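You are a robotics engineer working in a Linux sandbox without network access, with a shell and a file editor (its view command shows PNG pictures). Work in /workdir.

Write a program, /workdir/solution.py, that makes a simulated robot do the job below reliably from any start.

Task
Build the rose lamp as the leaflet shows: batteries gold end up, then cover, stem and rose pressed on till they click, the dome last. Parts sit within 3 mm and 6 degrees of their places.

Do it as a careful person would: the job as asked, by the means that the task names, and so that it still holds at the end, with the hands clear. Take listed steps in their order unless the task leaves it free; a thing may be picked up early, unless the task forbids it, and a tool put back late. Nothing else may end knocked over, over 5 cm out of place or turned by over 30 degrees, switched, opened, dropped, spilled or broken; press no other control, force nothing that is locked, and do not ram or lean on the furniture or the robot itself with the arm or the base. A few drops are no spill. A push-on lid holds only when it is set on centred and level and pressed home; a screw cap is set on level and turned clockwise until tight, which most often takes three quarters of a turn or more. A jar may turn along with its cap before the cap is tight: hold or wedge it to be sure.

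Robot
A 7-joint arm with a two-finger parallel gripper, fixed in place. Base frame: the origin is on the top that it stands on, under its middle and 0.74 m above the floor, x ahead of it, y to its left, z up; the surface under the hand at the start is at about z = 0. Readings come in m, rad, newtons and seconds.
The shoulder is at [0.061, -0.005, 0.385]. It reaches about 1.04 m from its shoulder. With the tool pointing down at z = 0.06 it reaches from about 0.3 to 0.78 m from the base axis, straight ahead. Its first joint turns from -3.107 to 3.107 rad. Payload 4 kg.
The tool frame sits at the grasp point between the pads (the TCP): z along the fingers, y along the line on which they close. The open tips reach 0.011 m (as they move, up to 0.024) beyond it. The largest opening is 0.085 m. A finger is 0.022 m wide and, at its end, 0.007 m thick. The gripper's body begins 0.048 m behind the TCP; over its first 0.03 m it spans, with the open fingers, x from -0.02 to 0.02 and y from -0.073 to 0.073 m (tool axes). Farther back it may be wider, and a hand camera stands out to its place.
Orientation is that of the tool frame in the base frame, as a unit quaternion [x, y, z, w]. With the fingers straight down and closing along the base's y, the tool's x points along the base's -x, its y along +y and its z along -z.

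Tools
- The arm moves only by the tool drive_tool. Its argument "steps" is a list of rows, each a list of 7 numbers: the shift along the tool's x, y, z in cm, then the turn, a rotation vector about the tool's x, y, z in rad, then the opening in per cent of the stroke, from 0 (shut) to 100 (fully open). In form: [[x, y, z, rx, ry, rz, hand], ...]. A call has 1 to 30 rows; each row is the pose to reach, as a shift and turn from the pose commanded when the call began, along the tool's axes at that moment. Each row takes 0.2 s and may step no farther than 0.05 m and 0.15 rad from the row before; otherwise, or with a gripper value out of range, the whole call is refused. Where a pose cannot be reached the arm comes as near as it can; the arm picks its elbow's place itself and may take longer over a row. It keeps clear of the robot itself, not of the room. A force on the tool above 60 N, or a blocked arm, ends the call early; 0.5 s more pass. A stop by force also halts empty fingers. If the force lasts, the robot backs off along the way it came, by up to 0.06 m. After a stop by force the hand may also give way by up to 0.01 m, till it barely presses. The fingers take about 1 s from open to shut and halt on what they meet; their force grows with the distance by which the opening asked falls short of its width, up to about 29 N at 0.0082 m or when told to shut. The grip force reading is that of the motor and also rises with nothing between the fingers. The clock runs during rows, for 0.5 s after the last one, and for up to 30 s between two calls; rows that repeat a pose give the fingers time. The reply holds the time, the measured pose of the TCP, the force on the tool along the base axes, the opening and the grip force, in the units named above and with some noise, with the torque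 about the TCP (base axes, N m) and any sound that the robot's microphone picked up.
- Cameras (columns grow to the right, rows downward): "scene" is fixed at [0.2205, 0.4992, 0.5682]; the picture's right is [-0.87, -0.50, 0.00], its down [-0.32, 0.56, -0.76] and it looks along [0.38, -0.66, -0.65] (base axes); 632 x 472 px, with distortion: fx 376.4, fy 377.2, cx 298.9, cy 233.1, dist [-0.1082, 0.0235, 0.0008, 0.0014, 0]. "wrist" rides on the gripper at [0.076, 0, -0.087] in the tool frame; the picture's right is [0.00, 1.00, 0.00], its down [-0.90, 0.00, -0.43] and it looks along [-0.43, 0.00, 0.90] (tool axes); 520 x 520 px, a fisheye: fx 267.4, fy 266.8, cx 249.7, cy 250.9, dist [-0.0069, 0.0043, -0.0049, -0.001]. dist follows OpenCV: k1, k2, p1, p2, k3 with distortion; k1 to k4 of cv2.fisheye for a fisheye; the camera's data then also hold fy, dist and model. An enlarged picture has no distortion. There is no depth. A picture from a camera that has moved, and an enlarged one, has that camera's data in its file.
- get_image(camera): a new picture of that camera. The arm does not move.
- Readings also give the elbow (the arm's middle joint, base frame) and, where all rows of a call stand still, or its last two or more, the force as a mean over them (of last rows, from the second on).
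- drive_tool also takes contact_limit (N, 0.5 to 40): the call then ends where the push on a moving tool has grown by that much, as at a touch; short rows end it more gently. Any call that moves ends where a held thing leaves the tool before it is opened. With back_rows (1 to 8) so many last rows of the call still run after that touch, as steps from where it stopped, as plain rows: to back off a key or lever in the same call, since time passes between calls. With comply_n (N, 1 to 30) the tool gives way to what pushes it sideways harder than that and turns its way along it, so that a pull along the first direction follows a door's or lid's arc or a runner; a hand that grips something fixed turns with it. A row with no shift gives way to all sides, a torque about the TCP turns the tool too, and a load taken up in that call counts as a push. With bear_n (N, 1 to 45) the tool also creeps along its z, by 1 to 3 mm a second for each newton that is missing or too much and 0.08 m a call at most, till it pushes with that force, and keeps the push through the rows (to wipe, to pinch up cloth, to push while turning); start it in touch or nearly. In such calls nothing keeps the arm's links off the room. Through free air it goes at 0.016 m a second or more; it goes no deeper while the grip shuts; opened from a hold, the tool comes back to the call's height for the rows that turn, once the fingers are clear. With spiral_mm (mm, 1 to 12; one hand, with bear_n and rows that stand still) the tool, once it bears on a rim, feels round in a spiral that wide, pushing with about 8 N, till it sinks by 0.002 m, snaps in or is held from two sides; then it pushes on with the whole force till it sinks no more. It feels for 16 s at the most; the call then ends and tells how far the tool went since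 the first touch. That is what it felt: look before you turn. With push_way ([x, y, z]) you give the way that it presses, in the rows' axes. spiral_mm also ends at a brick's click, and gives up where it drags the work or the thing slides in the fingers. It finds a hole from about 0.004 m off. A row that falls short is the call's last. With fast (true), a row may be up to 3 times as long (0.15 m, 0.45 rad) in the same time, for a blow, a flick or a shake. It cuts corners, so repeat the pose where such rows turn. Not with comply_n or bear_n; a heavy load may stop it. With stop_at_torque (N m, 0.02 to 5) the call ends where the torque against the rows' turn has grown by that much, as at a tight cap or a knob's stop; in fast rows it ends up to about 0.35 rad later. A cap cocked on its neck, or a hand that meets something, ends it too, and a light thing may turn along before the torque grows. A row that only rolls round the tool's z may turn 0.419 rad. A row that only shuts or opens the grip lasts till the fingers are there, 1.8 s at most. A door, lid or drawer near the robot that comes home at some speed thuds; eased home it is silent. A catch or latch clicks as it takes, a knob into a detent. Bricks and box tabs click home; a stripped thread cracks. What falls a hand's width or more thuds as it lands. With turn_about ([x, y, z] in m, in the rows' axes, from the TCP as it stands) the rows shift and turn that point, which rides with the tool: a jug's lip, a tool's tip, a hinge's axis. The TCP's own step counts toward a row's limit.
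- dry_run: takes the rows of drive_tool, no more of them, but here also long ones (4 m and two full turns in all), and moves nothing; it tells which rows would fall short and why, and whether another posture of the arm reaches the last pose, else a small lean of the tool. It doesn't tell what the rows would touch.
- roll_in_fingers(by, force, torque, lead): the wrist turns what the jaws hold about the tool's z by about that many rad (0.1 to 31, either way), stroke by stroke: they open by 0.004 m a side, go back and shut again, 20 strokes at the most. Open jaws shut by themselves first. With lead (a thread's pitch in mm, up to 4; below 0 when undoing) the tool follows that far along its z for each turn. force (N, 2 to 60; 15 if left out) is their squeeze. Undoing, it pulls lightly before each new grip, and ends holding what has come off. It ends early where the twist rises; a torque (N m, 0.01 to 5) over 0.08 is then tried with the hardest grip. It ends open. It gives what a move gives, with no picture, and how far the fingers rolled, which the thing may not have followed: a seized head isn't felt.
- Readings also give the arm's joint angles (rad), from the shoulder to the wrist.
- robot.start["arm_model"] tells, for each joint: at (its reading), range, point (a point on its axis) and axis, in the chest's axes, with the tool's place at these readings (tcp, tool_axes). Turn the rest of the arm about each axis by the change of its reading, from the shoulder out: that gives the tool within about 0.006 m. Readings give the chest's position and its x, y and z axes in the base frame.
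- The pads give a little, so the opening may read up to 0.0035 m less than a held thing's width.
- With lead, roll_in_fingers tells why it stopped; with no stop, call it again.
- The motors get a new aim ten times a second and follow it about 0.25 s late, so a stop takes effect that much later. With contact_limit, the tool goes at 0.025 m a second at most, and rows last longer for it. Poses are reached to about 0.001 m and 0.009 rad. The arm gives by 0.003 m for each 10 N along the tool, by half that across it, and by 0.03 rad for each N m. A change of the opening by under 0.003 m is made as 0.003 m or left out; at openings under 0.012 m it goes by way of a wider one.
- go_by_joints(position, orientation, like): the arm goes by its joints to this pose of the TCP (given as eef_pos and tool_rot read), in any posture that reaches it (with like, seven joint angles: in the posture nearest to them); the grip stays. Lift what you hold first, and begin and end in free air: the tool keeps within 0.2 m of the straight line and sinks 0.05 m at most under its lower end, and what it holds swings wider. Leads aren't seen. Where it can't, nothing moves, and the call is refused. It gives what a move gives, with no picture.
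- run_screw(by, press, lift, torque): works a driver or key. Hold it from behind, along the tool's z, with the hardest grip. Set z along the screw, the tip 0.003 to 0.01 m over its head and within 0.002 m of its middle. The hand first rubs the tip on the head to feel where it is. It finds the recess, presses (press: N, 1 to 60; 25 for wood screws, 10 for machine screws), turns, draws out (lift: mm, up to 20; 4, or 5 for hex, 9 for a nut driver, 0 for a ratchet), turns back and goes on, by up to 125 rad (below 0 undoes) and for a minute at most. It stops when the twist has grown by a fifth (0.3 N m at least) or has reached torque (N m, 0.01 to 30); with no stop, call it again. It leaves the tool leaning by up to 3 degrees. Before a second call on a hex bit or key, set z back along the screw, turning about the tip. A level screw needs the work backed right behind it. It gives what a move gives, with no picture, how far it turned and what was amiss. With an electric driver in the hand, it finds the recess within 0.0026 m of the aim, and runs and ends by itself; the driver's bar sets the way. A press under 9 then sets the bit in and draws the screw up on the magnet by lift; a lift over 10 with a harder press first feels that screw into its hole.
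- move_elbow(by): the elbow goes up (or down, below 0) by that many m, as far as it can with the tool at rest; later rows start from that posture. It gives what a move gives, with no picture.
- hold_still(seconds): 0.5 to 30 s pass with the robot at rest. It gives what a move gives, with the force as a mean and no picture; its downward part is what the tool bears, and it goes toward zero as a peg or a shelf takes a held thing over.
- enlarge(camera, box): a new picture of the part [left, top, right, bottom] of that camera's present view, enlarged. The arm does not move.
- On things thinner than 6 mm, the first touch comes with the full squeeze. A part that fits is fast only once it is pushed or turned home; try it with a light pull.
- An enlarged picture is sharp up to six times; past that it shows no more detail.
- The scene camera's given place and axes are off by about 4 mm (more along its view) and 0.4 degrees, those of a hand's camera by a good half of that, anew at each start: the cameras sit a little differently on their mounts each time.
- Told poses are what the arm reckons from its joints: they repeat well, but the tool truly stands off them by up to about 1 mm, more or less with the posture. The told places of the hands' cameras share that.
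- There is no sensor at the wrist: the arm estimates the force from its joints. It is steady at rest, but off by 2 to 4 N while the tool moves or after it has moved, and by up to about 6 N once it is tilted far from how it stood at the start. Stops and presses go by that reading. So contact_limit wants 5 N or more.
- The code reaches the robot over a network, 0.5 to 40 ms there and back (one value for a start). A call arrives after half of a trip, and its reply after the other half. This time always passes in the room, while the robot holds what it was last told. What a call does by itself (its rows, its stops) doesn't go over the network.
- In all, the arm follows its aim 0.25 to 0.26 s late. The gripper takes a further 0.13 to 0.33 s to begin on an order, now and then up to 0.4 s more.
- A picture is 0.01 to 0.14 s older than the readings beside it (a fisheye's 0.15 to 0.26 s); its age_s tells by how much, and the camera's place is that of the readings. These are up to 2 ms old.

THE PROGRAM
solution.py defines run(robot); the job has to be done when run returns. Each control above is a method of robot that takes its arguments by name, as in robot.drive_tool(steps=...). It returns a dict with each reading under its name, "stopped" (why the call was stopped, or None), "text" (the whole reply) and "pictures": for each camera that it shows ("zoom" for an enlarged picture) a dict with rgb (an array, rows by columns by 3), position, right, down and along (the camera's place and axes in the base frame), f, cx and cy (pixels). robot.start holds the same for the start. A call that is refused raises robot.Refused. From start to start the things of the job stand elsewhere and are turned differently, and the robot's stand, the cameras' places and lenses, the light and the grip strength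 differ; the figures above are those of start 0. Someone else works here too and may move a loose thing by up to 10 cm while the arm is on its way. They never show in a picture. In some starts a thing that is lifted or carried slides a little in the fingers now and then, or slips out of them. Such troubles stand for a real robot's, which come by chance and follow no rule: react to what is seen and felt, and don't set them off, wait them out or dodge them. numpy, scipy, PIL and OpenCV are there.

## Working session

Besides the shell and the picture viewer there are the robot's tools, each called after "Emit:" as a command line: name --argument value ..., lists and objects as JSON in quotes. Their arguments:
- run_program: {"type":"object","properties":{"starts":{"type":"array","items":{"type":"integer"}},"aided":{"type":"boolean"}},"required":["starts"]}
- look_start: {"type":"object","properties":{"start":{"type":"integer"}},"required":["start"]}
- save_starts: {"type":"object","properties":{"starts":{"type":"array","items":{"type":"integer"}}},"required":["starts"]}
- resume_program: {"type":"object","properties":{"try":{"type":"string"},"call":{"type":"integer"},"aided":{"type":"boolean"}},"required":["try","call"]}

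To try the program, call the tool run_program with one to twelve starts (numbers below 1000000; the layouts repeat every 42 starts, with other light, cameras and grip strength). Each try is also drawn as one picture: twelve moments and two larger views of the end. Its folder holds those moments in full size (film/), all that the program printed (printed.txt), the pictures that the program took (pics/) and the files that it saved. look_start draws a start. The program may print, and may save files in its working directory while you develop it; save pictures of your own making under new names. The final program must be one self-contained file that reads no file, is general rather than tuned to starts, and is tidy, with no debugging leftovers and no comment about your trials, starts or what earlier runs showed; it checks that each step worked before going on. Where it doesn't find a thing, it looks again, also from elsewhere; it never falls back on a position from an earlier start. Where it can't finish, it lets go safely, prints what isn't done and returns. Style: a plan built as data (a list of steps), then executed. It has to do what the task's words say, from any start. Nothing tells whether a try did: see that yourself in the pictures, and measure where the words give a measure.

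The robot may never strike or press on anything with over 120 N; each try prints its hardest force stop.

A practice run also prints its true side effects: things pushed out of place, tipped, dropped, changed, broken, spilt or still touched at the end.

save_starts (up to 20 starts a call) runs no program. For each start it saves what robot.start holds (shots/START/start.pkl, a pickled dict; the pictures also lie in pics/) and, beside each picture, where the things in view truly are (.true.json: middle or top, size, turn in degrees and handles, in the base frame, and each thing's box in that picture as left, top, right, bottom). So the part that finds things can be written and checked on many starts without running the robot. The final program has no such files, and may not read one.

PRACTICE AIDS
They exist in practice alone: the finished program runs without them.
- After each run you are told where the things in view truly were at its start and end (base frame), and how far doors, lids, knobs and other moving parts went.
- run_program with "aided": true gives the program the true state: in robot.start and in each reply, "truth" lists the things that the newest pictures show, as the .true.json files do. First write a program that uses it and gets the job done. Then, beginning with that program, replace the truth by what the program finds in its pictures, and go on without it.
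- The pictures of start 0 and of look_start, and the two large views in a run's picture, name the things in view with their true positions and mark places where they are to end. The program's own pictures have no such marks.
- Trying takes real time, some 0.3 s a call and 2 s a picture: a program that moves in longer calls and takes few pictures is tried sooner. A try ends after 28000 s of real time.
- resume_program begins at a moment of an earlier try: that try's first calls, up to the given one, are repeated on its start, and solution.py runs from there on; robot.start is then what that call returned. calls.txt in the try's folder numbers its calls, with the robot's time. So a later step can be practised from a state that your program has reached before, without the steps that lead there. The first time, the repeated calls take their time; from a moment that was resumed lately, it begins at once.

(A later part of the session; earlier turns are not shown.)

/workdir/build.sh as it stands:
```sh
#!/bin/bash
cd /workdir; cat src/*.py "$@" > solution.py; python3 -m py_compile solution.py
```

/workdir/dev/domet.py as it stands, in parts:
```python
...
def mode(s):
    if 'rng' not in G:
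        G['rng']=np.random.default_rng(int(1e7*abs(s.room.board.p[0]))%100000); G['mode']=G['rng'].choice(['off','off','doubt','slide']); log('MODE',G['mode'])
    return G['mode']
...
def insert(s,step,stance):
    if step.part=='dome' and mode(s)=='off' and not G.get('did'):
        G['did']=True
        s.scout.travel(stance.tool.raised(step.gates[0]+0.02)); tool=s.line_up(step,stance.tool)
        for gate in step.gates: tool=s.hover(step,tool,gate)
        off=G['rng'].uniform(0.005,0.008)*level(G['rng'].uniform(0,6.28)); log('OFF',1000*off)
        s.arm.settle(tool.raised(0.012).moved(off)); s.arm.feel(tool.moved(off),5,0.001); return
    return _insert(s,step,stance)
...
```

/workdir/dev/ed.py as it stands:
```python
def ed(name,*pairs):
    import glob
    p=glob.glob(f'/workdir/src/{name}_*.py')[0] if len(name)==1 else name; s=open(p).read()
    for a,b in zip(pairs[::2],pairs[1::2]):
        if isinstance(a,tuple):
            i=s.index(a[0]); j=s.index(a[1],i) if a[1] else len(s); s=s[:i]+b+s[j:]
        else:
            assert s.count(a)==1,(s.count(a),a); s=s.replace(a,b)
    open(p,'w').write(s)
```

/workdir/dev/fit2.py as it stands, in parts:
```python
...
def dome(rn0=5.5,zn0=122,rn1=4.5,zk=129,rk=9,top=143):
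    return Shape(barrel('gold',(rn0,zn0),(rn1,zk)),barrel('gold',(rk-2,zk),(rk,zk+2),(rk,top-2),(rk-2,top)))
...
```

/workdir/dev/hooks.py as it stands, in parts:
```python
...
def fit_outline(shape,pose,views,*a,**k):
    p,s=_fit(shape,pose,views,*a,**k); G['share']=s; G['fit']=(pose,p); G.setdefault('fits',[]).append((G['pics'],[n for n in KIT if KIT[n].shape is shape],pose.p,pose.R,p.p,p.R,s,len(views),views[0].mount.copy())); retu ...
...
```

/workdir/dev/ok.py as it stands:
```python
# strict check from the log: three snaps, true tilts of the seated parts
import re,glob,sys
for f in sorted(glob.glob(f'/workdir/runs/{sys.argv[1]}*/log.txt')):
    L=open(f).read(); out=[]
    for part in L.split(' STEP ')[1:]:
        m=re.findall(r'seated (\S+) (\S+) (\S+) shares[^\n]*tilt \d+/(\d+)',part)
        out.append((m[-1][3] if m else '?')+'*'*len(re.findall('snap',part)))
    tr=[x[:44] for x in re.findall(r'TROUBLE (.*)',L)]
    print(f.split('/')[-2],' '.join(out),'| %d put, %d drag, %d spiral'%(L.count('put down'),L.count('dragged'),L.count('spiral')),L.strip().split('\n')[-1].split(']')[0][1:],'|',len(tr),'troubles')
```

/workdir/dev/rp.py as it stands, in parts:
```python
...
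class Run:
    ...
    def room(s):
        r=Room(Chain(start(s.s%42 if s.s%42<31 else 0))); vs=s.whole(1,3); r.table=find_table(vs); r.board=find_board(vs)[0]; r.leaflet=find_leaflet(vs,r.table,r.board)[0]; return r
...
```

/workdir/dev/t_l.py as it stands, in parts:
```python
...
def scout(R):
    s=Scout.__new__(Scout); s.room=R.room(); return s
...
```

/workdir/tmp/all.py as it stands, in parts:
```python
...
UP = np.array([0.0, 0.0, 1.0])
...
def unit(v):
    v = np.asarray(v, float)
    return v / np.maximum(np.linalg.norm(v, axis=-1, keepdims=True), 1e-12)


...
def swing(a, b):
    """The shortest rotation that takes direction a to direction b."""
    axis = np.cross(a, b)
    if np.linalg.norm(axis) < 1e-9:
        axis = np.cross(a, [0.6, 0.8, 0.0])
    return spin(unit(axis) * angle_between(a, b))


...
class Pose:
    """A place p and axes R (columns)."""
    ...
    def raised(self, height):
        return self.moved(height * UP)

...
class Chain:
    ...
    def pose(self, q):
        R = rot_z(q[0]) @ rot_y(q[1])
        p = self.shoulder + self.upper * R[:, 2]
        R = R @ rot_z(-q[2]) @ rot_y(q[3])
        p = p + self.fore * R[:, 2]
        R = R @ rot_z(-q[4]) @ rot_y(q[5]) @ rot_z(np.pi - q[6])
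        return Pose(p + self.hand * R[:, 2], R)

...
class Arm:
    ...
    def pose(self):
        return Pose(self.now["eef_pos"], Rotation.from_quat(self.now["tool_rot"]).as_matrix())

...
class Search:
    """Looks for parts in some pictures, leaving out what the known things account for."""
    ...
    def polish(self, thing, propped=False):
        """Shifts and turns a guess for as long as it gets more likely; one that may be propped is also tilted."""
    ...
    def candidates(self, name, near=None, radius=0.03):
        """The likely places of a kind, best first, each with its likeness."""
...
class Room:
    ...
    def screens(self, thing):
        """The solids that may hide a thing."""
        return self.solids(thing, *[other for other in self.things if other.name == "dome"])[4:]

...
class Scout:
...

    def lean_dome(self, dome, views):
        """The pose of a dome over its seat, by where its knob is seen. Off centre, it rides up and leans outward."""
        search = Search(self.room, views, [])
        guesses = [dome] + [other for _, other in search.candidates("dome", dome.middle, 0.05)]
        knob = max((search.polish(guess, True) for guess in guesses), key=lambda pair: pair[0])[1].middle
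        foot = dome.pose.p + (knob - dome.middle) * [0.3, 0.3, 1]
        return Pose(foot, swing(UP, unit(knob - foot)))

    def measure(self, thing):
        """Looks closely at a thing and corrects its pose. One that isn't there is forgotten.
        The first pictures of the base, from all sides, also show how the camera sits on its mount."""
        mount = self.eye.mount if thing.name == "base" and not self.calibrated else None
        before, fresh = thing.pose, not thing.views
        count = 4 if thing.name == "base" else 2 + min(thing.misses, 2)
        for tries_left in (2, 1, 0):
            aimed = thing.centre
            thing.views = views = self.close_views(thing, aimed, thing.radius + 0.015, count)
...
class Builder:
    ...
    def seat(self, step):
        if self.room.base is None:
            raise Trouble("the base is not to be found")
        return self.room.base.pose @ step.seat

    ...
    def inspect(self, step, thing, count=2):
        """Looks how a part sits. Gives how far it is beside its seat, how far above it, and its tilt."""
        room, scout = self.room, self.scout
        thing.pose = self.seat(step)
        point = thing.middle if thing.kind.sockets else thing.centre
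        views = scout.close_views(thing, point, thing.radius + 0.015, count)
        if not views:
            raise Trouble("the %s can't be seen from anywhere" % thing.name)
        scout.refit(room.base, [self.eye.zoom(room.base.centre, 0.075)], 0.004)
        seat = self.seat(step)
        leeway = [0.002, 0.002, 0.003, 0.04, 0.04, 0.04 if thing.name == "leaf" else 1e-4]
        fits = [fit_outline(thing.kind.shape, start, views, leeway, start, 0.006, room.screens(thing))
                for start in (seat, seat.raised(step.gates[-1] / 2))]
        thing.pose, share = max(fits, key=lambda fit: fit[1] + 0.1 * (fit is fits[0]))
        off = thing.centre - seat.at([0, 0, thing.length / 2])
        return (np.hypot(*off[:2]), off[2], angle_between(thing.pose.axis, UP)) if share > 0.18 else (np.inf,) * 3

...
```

```bash
cd /workdir; cat > tmp/e.py <<'EOF'
import sys; sys.path.insert(0,'/workdir/dev')
from ed import ed
ed('i',
('    def lean_dome(self','    def measure(self'),
'''    def dome_poses(self, dome, views):
        """How a dome over its seat may stand, by where its knob is seen. Off centre, it rides up and leans outward."""
        search = Search(self.room, views, [])
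        guesses = [dome] + [other for _, other in search.candidates("dome", dome.middle, 0.05)]
        likeness, found = max((search.polish(guess, True) for guess in guesses), key=lambda pair: pair[0])
        foot = dome.pose.p + (found.middle - dome.middle) * [0.3, 0.3, 1]
        return [Pose(foot, swing(UP, unit(found.middle - foot)))] if likeness > 0.35 else []

''')
ed('j',
'''        fits = [fit_outline(thing.kind.shape, start, views, leeway, start, 0.006, room.screens(thing))
                for start in (seat, seat.raised(step.gates[-1] / 2))]
        thing.pose, share = max(fits, key=lambda fit: fit[1] + 0.1 * (fit is fits[0]))
''','''        starts = scout.dome_poses(thing, views) if thing.name == "dome" else [seat, seat.raised(step.gates[-1] / 2)]
        fits = [fit_outline(thing.kind.shape, start, views, leeway, start, 0.006, room.screens(thing))
                for start in starts]
        thing.pose, share = max(fits, key=lambda fit: fit[1] + 0.1 * (fit is fits[0]), default=(seat, 0.0))
''')
EOF
python3 tmp/e.py; sed -i "s/\['off','off','doubt','slide'\]/['off','off','slide','slide']/" dev/domet.py; ./build.sh dev/hooks.py dev/domet.py; grep -h MODE runs/037*/log.txt | awk '{print $NF}' | tr '\n' ' '; python3 dev/ok.py 037; awk '/STEP set the dome/{p=1} p' runs/037_start175/log.txt | cut -c1-150 | tail -32
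```

```text
off off doubt doubt slide doubt off off off off off off 037_start168 0 0 0 0* 1* 0 0 1* 5 | 1 put, 0 drag, 1 spiral 708 p156 1184/1887s | 0 troubles
037_start169 0 0 0 0* 1* 0 0 1* 5 | 0 put, 0 drag, 0 spiral 642 p144 1058/1706s | 0 troubles
037_start170 0 0 0 0* 0* 0 0 1* 0 | 1 put, 0 drag, 0 spiral 676 p152 1130/1726s | 1 troubles
037_start172 0 0 0 0* 0* 0 0 0* 0 | 1 put, 0 drag, 0 spiral 706 p158 1179/1812s | 1 troubles
037_start174 0 0 0 0* 0* 0 0 0* 0 | 0 put, 0 drag, 1 spiral 598 p139 1004/1629s | 0 troubles
037_start175 0 0 0 0* 0* 0 0 1* 0 | 1 put, 0 drag, 1 spiral 721 p158 1239/1882s | 1 troubles
037_start176 0 0 0 0* 1* 0 0 1* 0 | 1 put, 0 drag, 1 spiral 901 p205 1493/2045s | 5 troubles
037_start177 0 0 0 0* 1* 0 0 0* 5 | 1 put, 0 drag, 2 spiral 707 p154 1202/1851s | 0 troubles
037_start178 0 0 0 0* 0* 1 0 1* 0 | 0 put, 0 drag, 4 spiral 916 p202 1538/2037s | 3 troubles
037_start179 0 0 0 0* 0* 0 0 1* 5 | 0 put, 0 drag, 1 spiral 664 p146 1086/1719s | 0 troubles
037_start180 0 0 0 0* 0* 0 0 0* 0 | 1 put, 0 drag, 2 spiral 785 p173 1343/2012s | 1 troubles
037_start181 0 0 0 0* 1* 0 0 0* 0 | 1 put, 0 drag, 1 spiral 870 p201 1463/2072s | 4 troubles
[580 p129 1015/1703s] STEP set the dome over it all
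[586 p131 1024/1713s]   board 2 share 0.87 moved [ 0.2  0.4 -0. ] rot [0.  0.  0.1]
[596 p133 1040/1729s]   measure dome True floor 0.0 share 0.58 err[ 0.5  0.2 -0.5] tilt 0/0 yaw -0/90.0 
[604 p135 1053/1743s]   measure dome True floor 0.0 share 0.52 err[ 0.3  0.3 -0.5] tilt 0/0 yaw -0/90.0 
[604 p135 1053/1743s] MODE doubt
[604 p135 1053/1743s]   pick dome w20 c0.1 lean 10 roll -0 ease 0.62 op 36 to [216.9 286.4  27. ]
[614 p136 1068/1752s]   picked: last look share 0.54 moved [-0.1 -0.1  0. ] rot [-0.  0.  0.] op 19.9 g 42.1
[614 p136 1068/1752s]   insert c0.1 lean 10 roll -0 ease 0.49 op 36
[617 p137 1073/1757s]    hold share 0.58 best 0.58 moved [-0.6  0.4  0.4] rot [ 0.  -0.4 -0. ] err[-0.1 -0.   0.1] tilt 1/0 yaw 24/114.0
[619 p138 1075/1760s]    base share 0.54 moved [0.1 0.  0. ] rot [ 0.   0.  -0.1] err[-0.   0.4  0. ] tilt 0/0 yaw 170/171.0
[619 p138 1075/1760s] TROUBLE forced doubt
[621 p138 1080/1762s]   put down c0.1 lean 9 roll 0 ease 0.45 op 36 [ 70. 530.   0.] [0. 0. 1.]
[624 p139 1082/1766s]    hold share 0.60 best 0.60 moved [ 0.3 -0.3 -0.5] rot [-0.1 -0.1  0. ] err[-0.  -0.5  0.1] tilt 0/1 yaw -45/45.0
[651 p143 1131/1803s]   measure base True floor 0.0 share 0.73 err[-0.   0.3  0. ] tilt 0/0 yaw 172/171.0 [ 0.1  0.1 -0.3  2.7 -6.8 -0.1]
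[660 p146 1146/1813s]   board 3 share 0.67 moved [-1.5  0.8 -0. ] rot [-0.  -0.  -0.1]
[668 p148 1160/1825s]   measure dome True floor 0.0 share 0.63 err[ 0.2 -0.4 -0.5] tilt 0/0 yaw -0/45.0 
[668 p148 1160/1826s]   pick dome w20 c0.1 lean 10 roll 0 ease 0.46 op 36 to [217.  286.3  27. ]
[682 p149 1184/1837s]   picked: last look share 0.58 moved [-0.1 -0.   0. ] rot [-0. -0. -0.] op 19.9 g 41.9
[682 p149 1184/1837s]   insert c0.1 lean 10 roll -0 ease 0.49 op 36
[685 p150 1188/1842s]    hold share 0.56 best 0.56 moved [-0.6  0.2  0.2] rot [ 0.1 -0.3 -0. ] err[ 0.3 -0.8  0.4] tilt 1/0 yaw 61/106.0
[687 p151 1190/1844s]    base share 0.53 moved [ 0. -0.  0.] rot [ 0.   0.  -0.2] err[0.  0.3 0. ] tilt 0/0 yaw 171/171.0
[690 p152 1193/1848s]    hold share 0.56 best 0.56 moved [-0.2 -0.3 -0.2] rot [ 0.1 -0.1 -0. ] err[ 0.4 -0.6  0.2] tilt 0/0 yaw 61/106.0
[692 p153 1195/1850s]    base share 0.53 moved [0. 0. 0.] rot [0.  0.  0.2] err[0.1 0.4 0. ] tilt 0/0 yaw 172/171.0
[700 p154 1211/1860s]    hold share 0.37 best 0.55 moved [ 1.6  0.3 -0.5] rot [-0.1  0.6  0. ] err[ 1.   0.4 -0.2] tilt 0/0 yaw 61/106.0
[702 p155 1213/1862s]    base share 0.42 moved [-0.2 -0.3  0. ] rot [ 0.   0.  -0.1] err[-0.1  0.1  0. ] tilt 0/0 yaw 172/171.0
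[708 p155 1222/1870s]       drive_tool {'bear_n': 5} p [218.1 289.  178.9] F [-1.7, 0.7, 3.2] op 19.9  
[708 p155 1222/1870s]   inserted False left [0.4 0.7 0.7] F [-1.7, 0.7, 3.2]
[720 p158 1238/1881s]   seated 0.4 -0.6 0.2 shares 0.60 0.61 err[ 0.6  0.3 -1.1] tilt 0/0 yaw 172/106.0
[721 p158 1239/1882s] end stray 0.074 shelf 0.125
```

Emit:
run_program --starts '[168,169,175,177,179,182,183,184,186,187,188,189]' --aided true

```text
start 168: the program ran to its end; ended at 1103 s after 679 calls; force stops 0; side effects: none; picture: runs/038_start168/film.png
truly, at the start (base frame, m): lamp base middle [0.442, -0.002, 0.02], turned 150.0 degrees; battery middle [0.492, 0.315, 0.025], turned -40.0 degrees; battery middle [0.52, 0.385, 0.025], turned 146.0 degrees; battery middle [0.499, 0.201, 0.029], turned -135.0 degrees; leaf pick middle [0.675, 0.18, 0.042], turned -135.0 degrees; leaf pick middle [0.633, 0.138, 0.042], turned -135.0 degrees; lamp dome middle [0.411, -0.201, 0.072], turned 63.0 degrees; battery cover middle [0.651, 0.056, 0.037], turned -135.0 degrees; light stem middle [0.751, 0.221, 0.006], turned -19.0 degrees; lamp rose middle [0.745, 0.139, 0.038], turned 5.0 degrees; lamp parts board middle [0.612, 0.159, 0.009], turned -135.0 degrees
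truly, at the end (base frame, m): lamp base middle [0.442, -0.002, 0.02], turned 150.0 degrees; leaf pick middle [0.409, 0.017, 0.058], turned 150.0 degrees; leaf pick middle [0.476, -0.021, 0.058], turned -29.0 degrees; lamp dome middle [0.442, -0.003, 0.099], turned 90.0 degrees; battery cover middle [0.442, -0.002, 0.053], turned 159.0 degrees; lamp rose middle [0.442, -0.002, 0.113], turned -142.0 degrees; lamp parts board middle [0.612, 0.159, 0.009], turned -135.0 degrees; rose lamp leaflet middle [0.728, -0.099, 0.133], turned -135.0 degrees

start 169: the program ran to its end; ended at 1040 s after 645 calls; force stops 0; side effects: none; picture: runs/038_start169/film.png
truly, at the start (base frame, m): lamp base middle [0.342, 0.183, 0.02], turned -21.0 degrees; battery middle [0.509, 0.471, 0.025], turned 132.0 degrees; battery middle [0.503, 0.342, 0.029], turned -137.0 degrees; battery middle [0.463, 0.304, 0.029], turned -137.0 degrees; leaf pick middle [0.639, 0.276, 0.042], turned -137.0 degrees; leaf pick middle [0.595, 0.235, 0.042], turned -137.0 degrees; lamp dome middle [0.36, -0.036, 0.072], turned 57.0 degrees; battery cover middle [0.609, 0.153, 0.037], turned -137.0 degrees; light stem middle [0.514, 0.256, 0.029], turned -137.0 degrees; lamp rose middle [0.679, 0.352, 0.02], turned -141.0 degrees; rose lamp leaflet middle [0.693, 0.007, 0.133], turned -135.0 degrees; lamp parts board middle [0.574, 0.257, 0.009], turned -137.0 degrees
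truly, at the end (base frame, m): lamp base middle [0.342, 0.184, 0.02], turned -21.0 degrees; leaf pick middle [0.378, 0.17, 0.058], turned 159.0 degrees; leaf pick middle [0.306, 0.198, 0.058], turned -21.0 degrees; lamp dome middle [0.341, 0.184, 0.099], turned 84.0 degrees; battery cover middle [0.342, 0.184, 0.053], turned -141.0 degrees; lamp rose middle [0.342, 0.184, 0.113], turned 83.0 degrees; lamp parts board middle [0.574, 0.257, 0.009], turned -137.0 degrees; rose lamp leaflet middle [0.693, 0.007, 0.133], turned -135.0 degrees

start 175: the program ran to its end; ended at 1083 s after 656 calls; force stops 0; side effects: none; picture: runs/038_start175/film.png
truly, at the start (base frame, m): lamp base middle [0.216, 0.285, 0.02], turned 172.0 degrees; battery middle [0.166, 0.644, 0.025], turned 55.0 degrees; battery middle [0.232, 0.671, 0.025], turned 102.0 degrees; battery middle [0.313, 0.703, 0.025], turned 10.0 degrees; leaf pick middle [0.35, 0.605, 0.042], turned -90.0 degrees; leaf pick middle [0.35, 0.545, 0.042], turned -90.0 degrees; lamp dome middle [0.374, 0.213, 0.072], turned 90.0 degrees; battery cover middle [0.42, 0.5, 0.037], turned -90.0 degrees; light stem middle [0.421, 0.672, 0.006], turned 166.0 degrees; lamp rose middle [0.303, 0.497, 0.038], turned 4.0 degrees; rose lamp leaflet middle [0.579, 0.472, 0.133], turned -90.0 degrees; lamp parts board middle [0.32, 0.545, 0.009], turned -90.0 degrees
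truly, at the end (base frame, m): lamp base middle [0.216, 0.285, 0.02], turned 172.0 degrees; leaf pick middle [0.254, 0.28, 0.058], turned 172.0 degrees; leaf pick middle [0.178, 0.291, 0.058], turned -8.0 degrees; lamp dome middle [0.216, 0.285, 0.099], turned 108.0 degrees; battery cover middle [0.216, 0.285, 0.053], turned -6.0 degrees; lamp rose middle [0.217, 0.286, 0.113], turned 19.0 degrees; lamp parts board middle [0.32, 0.544, 0.009], turned -90.0 degrees; rose lamp leaflet middle [0.579, 0.472, 0.133], turned -90.0 degrees

start 177: the program ran to its end; ended at 1305 s after 813 calls; force stops 0; side effects: none; picture: runs/038_start177/film.png
truly, at the start (base frame, m): lamp base middle [0.485, 0.123, 0.02], turned 41.0 degrees; battery middle [0.557, 0.462, 0.025], turned 34.0 degrees; battery middle [0.631, 0.46, 0.025], turned 106.0 degrees; battery middle [0.518, 0.355, 0.025], turned -102.0 degrees; leaf pick middle [0.711, 0.286, 0.042], turned -135.0 degrees; leaf pick middle [0.668, 0.244, 0.042], turned -135.0 degrees; lamp dome middle [0.377, -0.034, 0.072], turned -155.0 degrees; battery cover middle [0.686, 0.162, 0.037], turned -135.0 degrees; light stem middle [0.723, 0.395, 0.006], turned 96.0 degrees; lamp rose middle [0.772, 0.324, 0.02], turned -48.0 degrees; rose lamp leaflet middle [0.763, 0.007, 0.133], turned -135.0 degrees; lamp parts board middle [0.647, 0.265, 0.009], turned -135.0 degrees
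truly, at the end (base frame, m): lamp base middle [0.485, 0.123, 0.02], turned 41.0 degrees; leaf pick middle [0.514, 0.149, 0.058], turned 42.0 degrees; leaf pick middle [0.456, 0.098, 0.058], turned 41.0 degrees; lamp dome middle [0.485, 0.122, 0.099], turned -121.0 degrees; battery cover middle [0.485, 0.123, 0.053], turned 131.0 degrees; lamp rose middle [0.485, 0.123, 0.113], turned 124.0 degrees; lamp parts board middle [0.647, 0.265, 0.009], turned -135.0 degrees; rose lamp leaflet middle [0.763, 0.007, 0.133], turned -135.0 degrees
press the stem on: the stem is no longer where it was
set the dome over it all: the dome has slid in the fingers

start 179: the program ran to its end; ended at 1078 s after 681 calls; force stops 0; side effects: none; picture: runs/038_start179/film.png
truly, at the start (base frame, m): lamp base middle [0.277, 0.111, 0.02], turned 92.0 degrees; battery middle [0.443, 0.493, 0.025], turned -120.0 degrees; battery middle [0.58, 0.362, 0.025], turned 137.0 degrees; battery middle [0.428, 0.272, 0.029], turned -135.0 degrees; leaf pick middle [0.605, 0.251, 0.042], turned -135.0 degrees; leaf pick middle [0.562, 0.209, 0.042], turned -135.0 degrees; lamp dome middle [0.315, -0.113, 0.072], turned -24.0 degrees; battery cover middle [0.58, 0.127, 0.037], turned -135.0 degrees; light stem middle [0.481, 0.226, 0.029], turned -135.0 degrees; lamp rose middle [0.659, 0.204, 0.038], turned -139.0 degrees; lamp parts board middle [0.541, 0.23, 0.009], turned -135.0 degrees
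truly, at the end (base frame, m): lamp base middle [0.277, 0.111, 0.02], turned 92.0 degrees; leaf pick middle [0.276, 0.15, 0.058], turned -88.0 degrees; leaf pick middle [0.279, 0.073, 0.058], turned -88.0 degrees; lamp dome middle [0.277, 0.111, 0.099], turned 17.0 degrees; battery cover middle [0.277, 0.111, 0.053], turned -168.0 degrees; light stem middle [0.277, 0.111, 0.082], turned -131.0 degrees; lamp rose middle [0.277, 0.111, 0.113], turned 134.0 degrees; lamp parts board middle [0.541, 0.23, 0.009], turned -135.0 degrees; rose lamp leaflet middle [0.657, -0.028, 0.133], turned -135.0 degrees
set the dome over it all: the dome has slid in the fingers

start 182: the program ran to its end; ended at 1160 s after 750 calls; force stops 0; side effects: none; picture: runs/038_start182/film.png
truly, at the start (base frame, m): lamp base middle [0.4, 0.112, 0.02], turned -115.0 degrees; battery middle [0.626, 0.383, 0.025], turned 151.0 degrees; battery middle [0.455, 0.403, 0.025], turned 61.0 degrees; battery middle [0.465, 0.303, 0.025], turned 118.0 degrees; leaf pick middle [0.675, 0.251, 0.042], turned -135.0 degrees; leaf pick middle [0.633, 0.208, 0.042], turned -135.0 degrees; lamp dome middle [0.411, -0.105, 0.072], turned -55.0 degrees; battery cover middle [0.651, 0.127, 0.037], turned -135.0 degrees; light stem middle [0.552, 0.226, 0.029], turned -135.0 degrees; lamp rose middle [0.692, 0.369, 0.02], turned -114.0 degrees; lamp parts board middle [0.612, 0.23, 0.009], turned -135.0 degrees
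truly, at the end (base frame, m): lamp base middle [0.4, 0.112, 0.02], turned -115.0 degrees; leaf pick middle [0.417, 0.147, 0.058], turned 65.0 degrees; leaf pick middle [0.384, 0.078, 0.058], turned -115.0 degrees; lamp dome middle [0.4, 0.113, 0.099], turned 171.0 degrees; battery cover middle [0.4, 0.112, 0.053], turned -61.0 degrees; light stem middle [0.4, 0.112, 0.082], turned -145.0 degrees; lamp rose middle [0.4, 0.112, 0.113], turned 26.0 degrees; lamp parts board middle [0.612, 0.229, 0.009], turned -135.0 degrees; rose lamp leaflet middle [0.728, -0.028, 0.133], turned -135.0 degrees
set the dome over it all: the dome has slid in the fingers

start 183: the program ran to its end; ended at 1167 s after 705 calls; force stops 0; side effects: none; picture: runs/038_start183/film.png
truly, at the start (base frame, m): lamp base middle [0.409, 0.171, 0.02], turned -146.0 degrees; battery middle [0.468, 0.548, 0.025], turned 163.0 degrees; battery middle [0.478, 0.459, 0.025], turned -164.0 degrees; battery middle [0.705, 0.42, 0.025], turned -168.0 degrees; leaf pick middle [0.675, 0.322, 0.042], turned -135.0 degrees; leaf pick middle [0.633, 0.279, 0.042], turned -135.0 degrees; lamp dome middle [0.399, -0.03, 0.072], turned 131.0 degrees; battery cover middle [0.651, 0.198, 0.037], turned -135.0 degrees; light stem middle [0.732, 0.363, 0.006], turned -75.0 degrees; lamp rose middle [0.518, 0.392, 0.038], turned -47.0 degrees; rose lamp leaflet middle [0.742, 0.059, 0.133], turned -134.0 degrees; lamp parts board middle [0.612, 0.301, 0.009], turned -135.0 degrees
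truly, at the end (base frame, m): lamp base middle [0.41, 0.172, 0.02], turned -146.0 degrees; leaf pick middle [0.378, 0.15, 0.058], turned 34.0 degrees; leaf pick middle [0.441, 0.194, 0.058], turned 34.0 degrees; lamp dome middle [0.411, 0.172, 0.099], turned 152.0 degrees; battery cover middle [0.41, 0.172, 0.053], turned -48.0 degrees; light stem middle [0.41, 0.172, 0.082], turned 85.0 degrees; lamp rose middle [0.41, 0.172, 0.113], turned 7.0 degrees; lamp parts board middle [0.612, 0.301, 0.009], turned -135.0 degrees; rose lamp leaflet middle [0.742, 0.059, 0.133], turned -134.0 degrees

start 184: the program ran to its end; ended at 1123 s after 728 calls; force stops 0; side effects: none; picture: runs/038_start184/film.png
truly, at the start (base frame, m): lamp base middle [0.424, 0.159, 0.02], turned -44.0 degrees; battery middle [0.542, 0.515, 0.025], turned 81.0 degrees; battery middle [0.594, 0.502, 0.025], turned 129.0 degrees; battery middle [0.667, 0.428, 0.025], turned -18.0 degrees; leaf pick middle [0.64, 0.357, 0.042], turned -135.0 degrees; leaf pick middle [0.598, 0.315, 0.042], turned -135.0 degrees; lamp dome middle [0.319, 0.033, 0.072], turned 40.0 degrees; battery cover middle [0.615, 0.233, 0.037], turned -135.0 degrees; light stem middle [0.516, 0.332, 0.029], turned -135.0 degrees; lamp rose middle [0.722, 0.389, 0.02], turned 0.0 degrees; lamp parts board middle [0.576, 0.336, 0.009], turned -135.0 degrees; rose lamp leaflet middle [0.705, 0.092, 0.133], turned -134.0 degrees
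truly, at the end (base frame, m): lamp base middle [0.424, 0.159, 0.02], turned -43.0 degrees; leaf pick middle [0.452, 0.133, 0.058], turned 137.0 degrees; leaf pick middle [0.396, 0.185, 0.058], turned 136.0 degrees; lamp dome middle [0.425, 0.159, 0.099], turned -53.0 degrees; battery cover middle [0.424, 0.159, 0.053], turned 160.0 degrees; light stem middle [0.424, 0.159, 0.082], turned -142.0 degrees; lamp rose middle [0.424, 0.159, 0.113], turned 158.0 degrees; rose lamp leaflet middle [0.705, 0.092, 0.133], turned -134.0 degrees; lamp parts board middle [0.576, 0.336, 0.009], turned -135.0 degrees
set the dome over it all: the dome does not sit right
set the dome over it all: the dome has slid in the fingers

start 186: the program ran to its end; ended at 1049 s after 656 calls; force stops 0; side effects: none; picture: runs/038_start186/film.png
truly, at the start (base frame, m): lamp base middle [0.257, 0.37, 0.02], turned 93.0 degrees; battery middle [0.19, 0.724, 0.025], turned -91.0 degrees; battery middle [0.071, 0.632, 0.025], turned 113.0 degrees; battery middle [0.21, 0.545, 0.029], turned -90.0 degrees; leaf pick middle [0.35, 0.655, 0.042], turned -90.0 degrees; leaf pick middle [0.35, 0.595, 0.042], turned -90.0 degrees; lamp dome middle [0.324, 0.176, 0.072], turned -160.0 degrees; battery cover middle [0.42, 0.55, 0.037], turned -90.0 degrees; light stem middle [0.28, 0.55, 0.029], turned -90.0 degrees; lamp rose middle [0.324, 0.734, 0.02], turned -3.0 degrees; lamp parts board middle [0.32, 0.595, 0.009], turned -90.0 degrees; rose lamp leaflet middle [0.584, 0.526, 0.133], turned -90.0 degrees
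truly, at the end (base frame, m): lamp base middle [0.257, 0.37, 0.02], turned 93.0 degrees; leaf pick middle [0.255, 0.409, 0.058], turned 92.0 degrees; leaf pick middle [0.259, 0.332, 0.058], turned 93.0 degrees; lamp dome middle [0.256, 0.369, 0.099], turned -127.0 degrees; battery cover middle [0.257, 0.37, 0.053], turned 169.0 degrees; lamp rose middle [0.257, 0.37, 0.113], turned 121.0 degrees; lamp parts board middle [0.32, 0.595, 0.009], turned -90.0 degrees; rose lamp leaflet middle [0.584, 0.526, 0.133], turned -90.0 degrees

start 187: the program ran to its end; ended at 1238 s after 768 calls; force stops 0; side effects: none; picture: runs/038_start187/film.png
truly, at the start (base frame, m): lamp base middle [0.45, 0.111, 0.02], turned 71.0 degrees; battery middle [0.537, 0.411, 0.025], turned 163.0 degrees; battery middle [0.553, 0.321, 0.025], turned 71.0 degrees; battery middle [0.534, 0.237, 0.029], turned -135.0 degrees; leaf pick middle [0.711, 0.216, 0.042], turned -135.0 degrees; leaf pick middle [0.668, 0.173, 0.042], turned -135.0 degrees; lamp dome middle [0.402, -0.08, 0.072], turned -41.0 degrees; battery cover middle [0.686, 0.092, 0.037], turned -135.0 degrees; light stem middle [0.773, 0.25, 0.006], turned -75.0 degrees; lamp rose middle [0.738, 0.153, 0.038], turned -103.0 degrees
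truly, at the end (base frame, m): lamp base middle [0.451, 0.111, 0.02], turned 71.0 degrees; leaf pick middle [0.438, 0.075, 0.058], turned 70.0 degrees; leaf pick middle [0.464, 0.147, 0.058], turned 70.0 degrees; lamp dome middle [0.451, 0.11, 0.099], turned -16.0 degrees; battery cover middle [0.451, 0.111, 0.053], turned 145.0 degrees; light stem middle [0.451, 0.111, 0.082], turned -89.0 degrees; lamp rose middle [0.451, 0.111, 0.113], turned 46.0 degrees; lamp parts board middle [0.647, 0.194, 0.009], turned -135.0 degrees; rose lamp leaflet middle [0.763, -0.064, 0.133], turned -135.0 degrees
set the dome over it all: the dome has slid in the fingers

start 188: the program ran to its end; ended at 1290 s after 789 calls; force stops 0; side effects: none; picture: runs/038_start188/film.png
truly, at the start (base frame, m): lamp base middle [0.384, 0.068, 0.02], turned 18.0 degrees; battery middle [0.59, 0.358, 0.025], turned 165.0 degrees; battery middle [0.61, 0.328, 0.025], turned 55.0 degrees; battery middle [0.654, 0.327, 0.025], turned 143.0 degrees; leaf pick middle [0.64, 0.216, 0.042], turned -135.0 degrees; leaf pick middle [0.598, 0.173, 0.042], turned -135.0 degrees; lamp dome middle [0.369, -0.18, 0.072], turned -59.0 degrees; battery cover middle [0.615, 0.092, 0.037], turned -135.0 degrees; light stem middle [0.684, 0.255, 0.006], turned -48.0 degrees; lamp rose middle [0.721, 0.224, 0.02], turned -19.0 degrees; rose lamp leaflet middle [0.693, -0.064, 0.133], turned -135.0 degrees; lamp parts board middle [0.576, 0.194, 0.009], turned -135.0 degrees
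truly, at the end (base frame, m): lamp base middle [0.384, 0.069, 0.02], turned 19.0 degrees; leaf pick middle [0.421, 0.081, 0.058], turned 17.0 degrees; leaf pick middle [0.348, 0.057, 0.058], turned -161.0 degrees; lamp dome middle [0.384, 0.07, 0.099], turned 134.0 degrees; battery cover middle [0.384, 0.069, 0.053], turned -109.0 degrees; light stem middle [0.385, 0.069, 0.082], turned -25.0 degrees; lamp rose middle [0.385, 0.069, 0.113], turned 124.0 degrees; lamp parts board middle [0.576, 0.194, 0.009], turned -135.0 degrees; rose lamp leaflet middle [0.693, -0.064, 0.133], turned -135.0 degrees
press the cover on: the cover has slid in the fingers
set the dome over it all: the dome does not sit right

start 189: the program ran to its end; ended at 1247 s after 735 calls; force stops 0; side effects: none; picture: runs/038_start189/film.png
truly, at the start (base frame, m): lamp base middle [0.393, 0.111, 0.02], turned 48.0 degrees; battery middle [0.618, 0.379, 0.025], turned 93.0 degrees; battery middle [0.502, 0.423, 0.025], turned 71.0 degrees; battery middle [0.666, 0.384, 0.025], turned 30.0 degrees; leaf pick middle [0.675, 0.251, 0.042], turned -135.0 degrees; leaf pick middle [0.633, 0.208, 0.042], turned -135.0 degrees; lamp dome middle [0.36, -0.082, 0.072], turned -33.0 degrees; battery cover middle [0.651, 0.127, 0.037], turned -135.0 degrees; light stem middle [0.666, 0.332, 0.006], turned -45.0 degrees; lamp rose middle [0.748, 0.346, 0.02], turned 38.0 degrees; rose lamp leaflet middle [0.719, -0.037, 0.133], turned -135.0 degrees
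truly, at the end (base frame, m): lamp base middle [0.394, 0.111, 0.02], turned 47.0 degrees; leaf pick middle [0.368, 0.083, 0.058], turned 47.0 degrees; leaf pick middle [0.42, 0.139, 0.058], turned -132.0 degrees; lamp dome middle [0.395, 0.11, 0.099], turned 11.0 degrees; battery cover middle [0.394, 0.111, 0.053], turned -60.0 degrees; light stem middle [0.394, 0.111, 0.082], turned 69.0 degrees; lamp rose middle [0.394, 0.111, 0.113], turned 67.0 degrees; lamp parts board middle [0.612, 0.23, 0.009], turned -135.0 degrees; rose lamp leaflet middle [0.719, -0.037, 0.133], turned -135.0 degrees
set the dome over it all: the dome has slid in the fingers
```

```bash
cd /workdir; python3 dev/ok.py 038; grep -h -E "MODE|SLID|OFF" runs/038*/log.txt | sed 's/.*\] \(MODE\|SLID\|OFF\)/\1/' | tr '\n' ' '; for s in 184 188; do awk '/OFF/{p=1} p' runs/038_start$s/log.txt | grep -E "seated|TROUBLE|measure|hold|inserted" | cut -c1-150; done; grep -B6 -A6 "cover has slid" runs/038_start188/log.txt | cut -c1-170
```

```text
038_start168 0 0 0 0* 1* 0 0 0* 0 | 1 put, 0 drag, 1 spiral 679 p149 1103/1211s | 0 troubles
038_start169 0 0 0 0* 1* 0 0 0* 0 | 0 put, 0 drag, 1 spiral 645 p144 1040/1157s | 0 troubles
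038_start175 0 0 0 0* 1* 0 0 1* 0 | 0 put, 0 drag, 1 spiral 656 p145 1083/1235s | 0 troubles
038_start177 0 0 0 0* 1* 0 0 1* 0 | 2 put, 0 drag, 1 spiral 813 p183 1305/1360s | 8 troubles
038_start179 0 0 0 0* 0* 0 0 1* 0 | 0 put, 0 drag, 2 spiral 681 p155 1078/1319s | 2 troubles
038_start182 0 0 0 0* 0* 0 0 0* 0 | 1 put, 0 drag, 2 spiral 750 p176 1160/1235s | 6 troubles
038_start183 0 0 0 0* 1* 0 0 0* 0 | 1 put, 0 drag, 2 spiral 705 p153 1167/1268s | 0 troubles
038_start184 0 0 0 0* 0* 0 0 1* 0 | 0 put, 0 drag, 2 spiral 728 p160 1124/1241s | 3 troubles
038_start186 0 0 0 0* 0* 0 0 1* 0 | 0 put, 0 drag, 3 spiral 656 p148 1049/1114s | 0 troubles
038_start187 0 0 0 0* 1* 0 0 0* 0 | 2 put, 0 drag, 2 spiral 768 p172 1238/1346s | 4 troubles
038_start188 0 0 0 0* 0* 0 0 2* 0 | 1 put, 0 drag, 1 spiral 789 p174 1290/1364s | 2 troubles
038_start189 0 0 0 0* 1* 0 0 0* 0 | 2 put, 0 drag, 2 spiral 735 p158 1248/1346s | 2 troubles
MODE slide SLID dome 4.7 MODE slide SLID dome 4.4 MODE slide SLID dome 5.5 MODE slide SLID dome 6.8 SLID dome 7.1 MODE slide SLID dome 5.8 MODE slide SLID dome 9.0 SLID dome 6.8 MODE slide SLID dome 5.7 MODE off OFF [1.5 5.7 0. ] MODE slide SLID dome 4.2 MODE slide SLID dome 8.6 SLID dome 6.1 MODE off OFF [-3.3  5.5  0. ] MODE slide SLID dome 7.1 [623 p133 964/1062s]   seated 10.2 3.5 4.6 shares 0.44 0.52 err[ 0.7  0.5 -1. ] tilt 5/5 yaw 0/57.0
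[637 p138 988/1106s]   seated 9.6 3.7 4.7 shares 0.52 0.45 err[ 0.8  0.7 -0.8] tilt 5/5 yaw 0/57.0
[637 p138 988/1106s] TROUBLE the dome does not sit right
[652 p142 1015/1133s]   measure dome True floor 0.0 share 0.42 err[ 1.   0.4 -0.8] tilt 5/5 yaw 0/57.0 
[669 p144 1044/1154s]    hold share 0.50 best 0.50 moved [ 1.1 -1.3  1.2] rot [0.3 1.1 0. ] err[ 0.6  0.7 -1.7] tilt 1/1 yaw 152/-155.0
[674 p146 1050/1161s]    hold share 0.42 best 0.68 moved [-0.9 -1.6  5.7] rot [ 0.7  0.8 -0. ] err[ 1.9  1.7 -6.9] tilt 1/1 yaw 151/-155.0
[676 p147 1051/1164s] TROUBLE the dome has slid in the fingers
[681 p148 1059/1171s]    hold share 0.36 best 0.62 moved [ 0.8  0.3 -0.2] rot [-0.1  0.1 -0. ] err[-2.2  0.1 -6.4] tilt 0/1 yaw -103/-50.0
[686 p150 1064/1180s]    hold share 0.37 best 0.62 moved [ 0.3  2.2 -7.6] rot [-0.9 -1.8  0. ] err[ 0.6 -0.9  0.9] tilt 2/1 yaw -103/-50.0
[688 p151 1066/1182s] TROUBLE the dome has slid in the fingers
[692 p152 1069/1188s]    hold share 0.40 best 0.58 moved [-0.4 -0.8  1.2] rot [ 0.3  0.4 -0. ] err[ 0.4 -0.7 -1.2] tilt 0/1 yaw -106/-53.0
[697 p154 1075/1195s]    hold share 0.53 best 0.63 moved [-0.1 -0.7 -0.2] rot [ 0.4 -0.2 -0. ] err[ 0.7 -0.5 -0.5] tilt 1/1 yaw -106/-53.0
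[707 p156 1092/1210s]    hold share 0.31 best 0.44 moved [-0.7  1.1 -0. ] rot [-0.4 -0.5  0. ] err[ 0.1 -0.  -0.1] tilt 1/0 yaw -106/-53.0
[715 p157 1103/1220s]   inserted False left [-0.1  0.3  0.2] F [-1.4, 0.0, 4.5]
[727 p160 1120/1240s]   seated 0.9 -1.5 0.1 shares 0.45 0.54 err[ 0.4  0.4 -2. ] tilt 0/0 yaw 0/-53.0
[701 p155 1129/1231s]   seated 14.5 4.7 5.9 shares 0.54 0.46 err[-0.5 -0.4  0.2] tilt 6/6 yaw 0/42.0
[719 p160 1160/1266s]   seated 14.6 4.7 5.5 shares 0.59 0.46 err[ 0.3 -0.2  0.2] tilt 5/6 yaw 0/42.0
[719 p160 1160/1266s] TROUBLE the dome does not sit right
[735 p164 1191/1287s]   measure dome True floor 0.0 share 0.46 err[0.1 0.2 0.2] tilt 5/6 yaw 0/42.0 
[752 p166 1221/1304s]    hold share 0.45 best 0.45 moved [-1.1 -1.   1.1] rot [ 0.3 -0.9 -0. ] err[ 0.6  0.2 -0.2] tilt 1/3 yaw 87/133.0
[757 p168 1226/1310s]    hold share 0.43 best 0.45 moved [-0.2 -0.2 -0.2] rot [-0.  -0.1  0. ] err[ 0.5 -0.4  0.1] tilt 0/2 yaw 87/133.0
[767 p170 1244/1323s]    hold share 0.38 best 0.38 moved [-0.7  0.4  0.4] rot [-0.1 -0.2  0. ] err[ 0.9 -0.2  0. ] tilt 0/1 yaw 87/133.0
[776 p171 1272/1353s]   inserted False left [-1.   0.8 -0.2] F [0.5, -0.5, 3.7]
[788 p174 1287/1363s]   seated 0.6 -0.7 0.4 shares 0.42 0.59 err[ 0.1 -0.1 -1.2] tilt 0/0 yaw -0/134.0
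[273 p64 453/542s]   measure cover True floor 0.018 share 0.74 err[ 0.1 -0.2 -0.5] tilt 0/0 yaw -0/-135.0 
[273 p64 453/543s]   pick cover w60 c0.1 lean 10 roll 0 ease 0.85 op 76 to [384.8  68.4  34. ]
[284 p65 473/555s]   picked: last look share 0.59 moved [-0.2 -0.2  0. ] rot [-0. -0. -0.] op 60.5 g 41.5
[284 p65 473/555s]   insert c0.2 lean 10 roll -0 ease 0.28 op 76
[287 p66 476/560s]    hold share 0.18 best 0.70 moved [ 0.8 -0.3  5.8] rot [-0.  -0.7 -0. ] err[-0.   0.5 -0.2] tilt 1/1 yaw 30/-108.0
[287 p66 476/560s]    DRIFT cover [0.7 0.1 5.5] -1
[289 p67 478/563s] TROUBLE the cover has slid in the fingers
[290 p67 480/564s]   insert c0.2 lean 9 roll -0 ease 0.27 op 76
[293 p68 482/567s]    hold share 0.17 best 0.69 moved [-0.   0.1 -0.3] rot [-0.  0.  0.] err[-0.9  0.3 -0.2] tilt 0/0 yaw 28/-109.0
[293 p68 482/567s]    DRIFT cover [1.9 0.5 5. ] 1
[295 p69 483/570s]    base share 0.79 moved [-0.1 -0.1  0. ] rot [ 0. -0. -0.] err[-0.8  0.3  0. ] tilt 0/0 yaw 18/18.0
[298 p70 486/575s]    hold share 0.65 best 0.65 moved [-0.  -0.2 -0.5] rot [ 0.  0. -0.] err[-0.7  0.3  0.6] tilt 0/0 yaw 28/-109.0
[298 p70 486/575s]    DRIFT cover [1.7 0.2 5.6] 1
```

```bash
cd /workdir; cat > tmp/e.py <<'EOF'
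import sys; sys.path.insert(0,'/workdir/dev')
from ed import ed
ed('j',
'''Step = namedtuple("Step", "title part seat gates forces clicks")
''','''# play:   how far the part may hang from where it is seen to be in the fingers
Step = namedtuple("Step", "title part seat gates forces clicks play", defaults=[0.004])
''',
'''(0.108, 0.007), (5,), False),''','''(0.108, 0.007), (5,), False, 0.011),''',
'''        if np.linalg.norm(goal.p - tool.p) > 0.005 or''','''        if np.linalg.norm(goal.p - tool.p) > step.play + 0.001 or''',
'''        unseen_slide = 0.011 if step.part == "dome" else 0.004
''','',
'tool.p[2] + unseen_slide)','tool.p[2] + step.play)')
EOF
python3 tmp/e.py
for f in runs/0[123]*/log.txt; do awk -v f=$f '/STEP/{s=$0; sub(/.*STEP /,"",s)} /pick |insert c|put down/{last=$0} /picked/{last="picked"} /TROUBLE.*slipped/{l=last; sub(/^[^]]*\] */,"",l); print f, "|", s, "|", substr(l,1,20)}' $f; done | sed 's/runs\///; s/\/log.txt//'; ls runs/0[123]*/log.txt | wc -l
```

```text
016_start16 | set the dome over it all | pick dome w20 c0.2 l
016_start5 | push leaf 2 into its slot | pick leaf w2 c0.2 le
020_start25 | press the stem on | insert c1.1 lean 60 
020_start26 | push leaf 1 into its slot | pick leaf w2 c0.2 le
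020_start26 | push leaf 2 into its slot | pick leaf w2 c0.2 le
023_start58 | push leaf 2 into its slot | pick leaf w40 c0.1 l
023_start58 | push leaf 2 into its slot | pick leaf w40 c0.1 l
024_start53 | push leaf 2 into its slot | pick leaf w2 c0.2 le
025_start53 | push leaf 1 into its slot | picked
025_start53 | push leaf 2 into its slot | pick leaf w2 c0.2 le
025_start60 | push leaf 2 into its slot | put down c0.4 lean 0
025_start60 | push leaf 2 into its slot | pick leaf w40 c0.1 l
025_start60 | push leaf 2 into its slot | pick leaf w40 c0.1 l
025_start60 | push leaf 2 into its slot | insert c0.6 lean 40 
030_start89 | push leaf 1 into its slot | pick leaf w2 c0.2 le
031_start94 | press the stem on | insert c0.5 lean 40 
031_start94 | press the stem on | put down c0.9 lean 5
032_start133 | push leaf 2 into its slot | pick leaf w2 c0.2 le
032_start98 | put battery 3 in, gold end up | insert c0.1 lean 10 
033_start130 | set the dome over it all | pick dome w20 c0.1 l
034_start135 | press the stem on | insert c0.5 lean 40 
035_start152 | push leaf 2 into its slot | pick leaf w2 c0.2 le
036_start171 | press the stem on | put down c0.0 lean 5
036_start171 | set the dome over it all | insert c0.1 lean 10 
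036_start173 | put battery 1 in, gold end up | insert c0.2 lean 18 
036_start173 | push leaf 2 into its slot | pick leaf w2 c0.2 le
196
```

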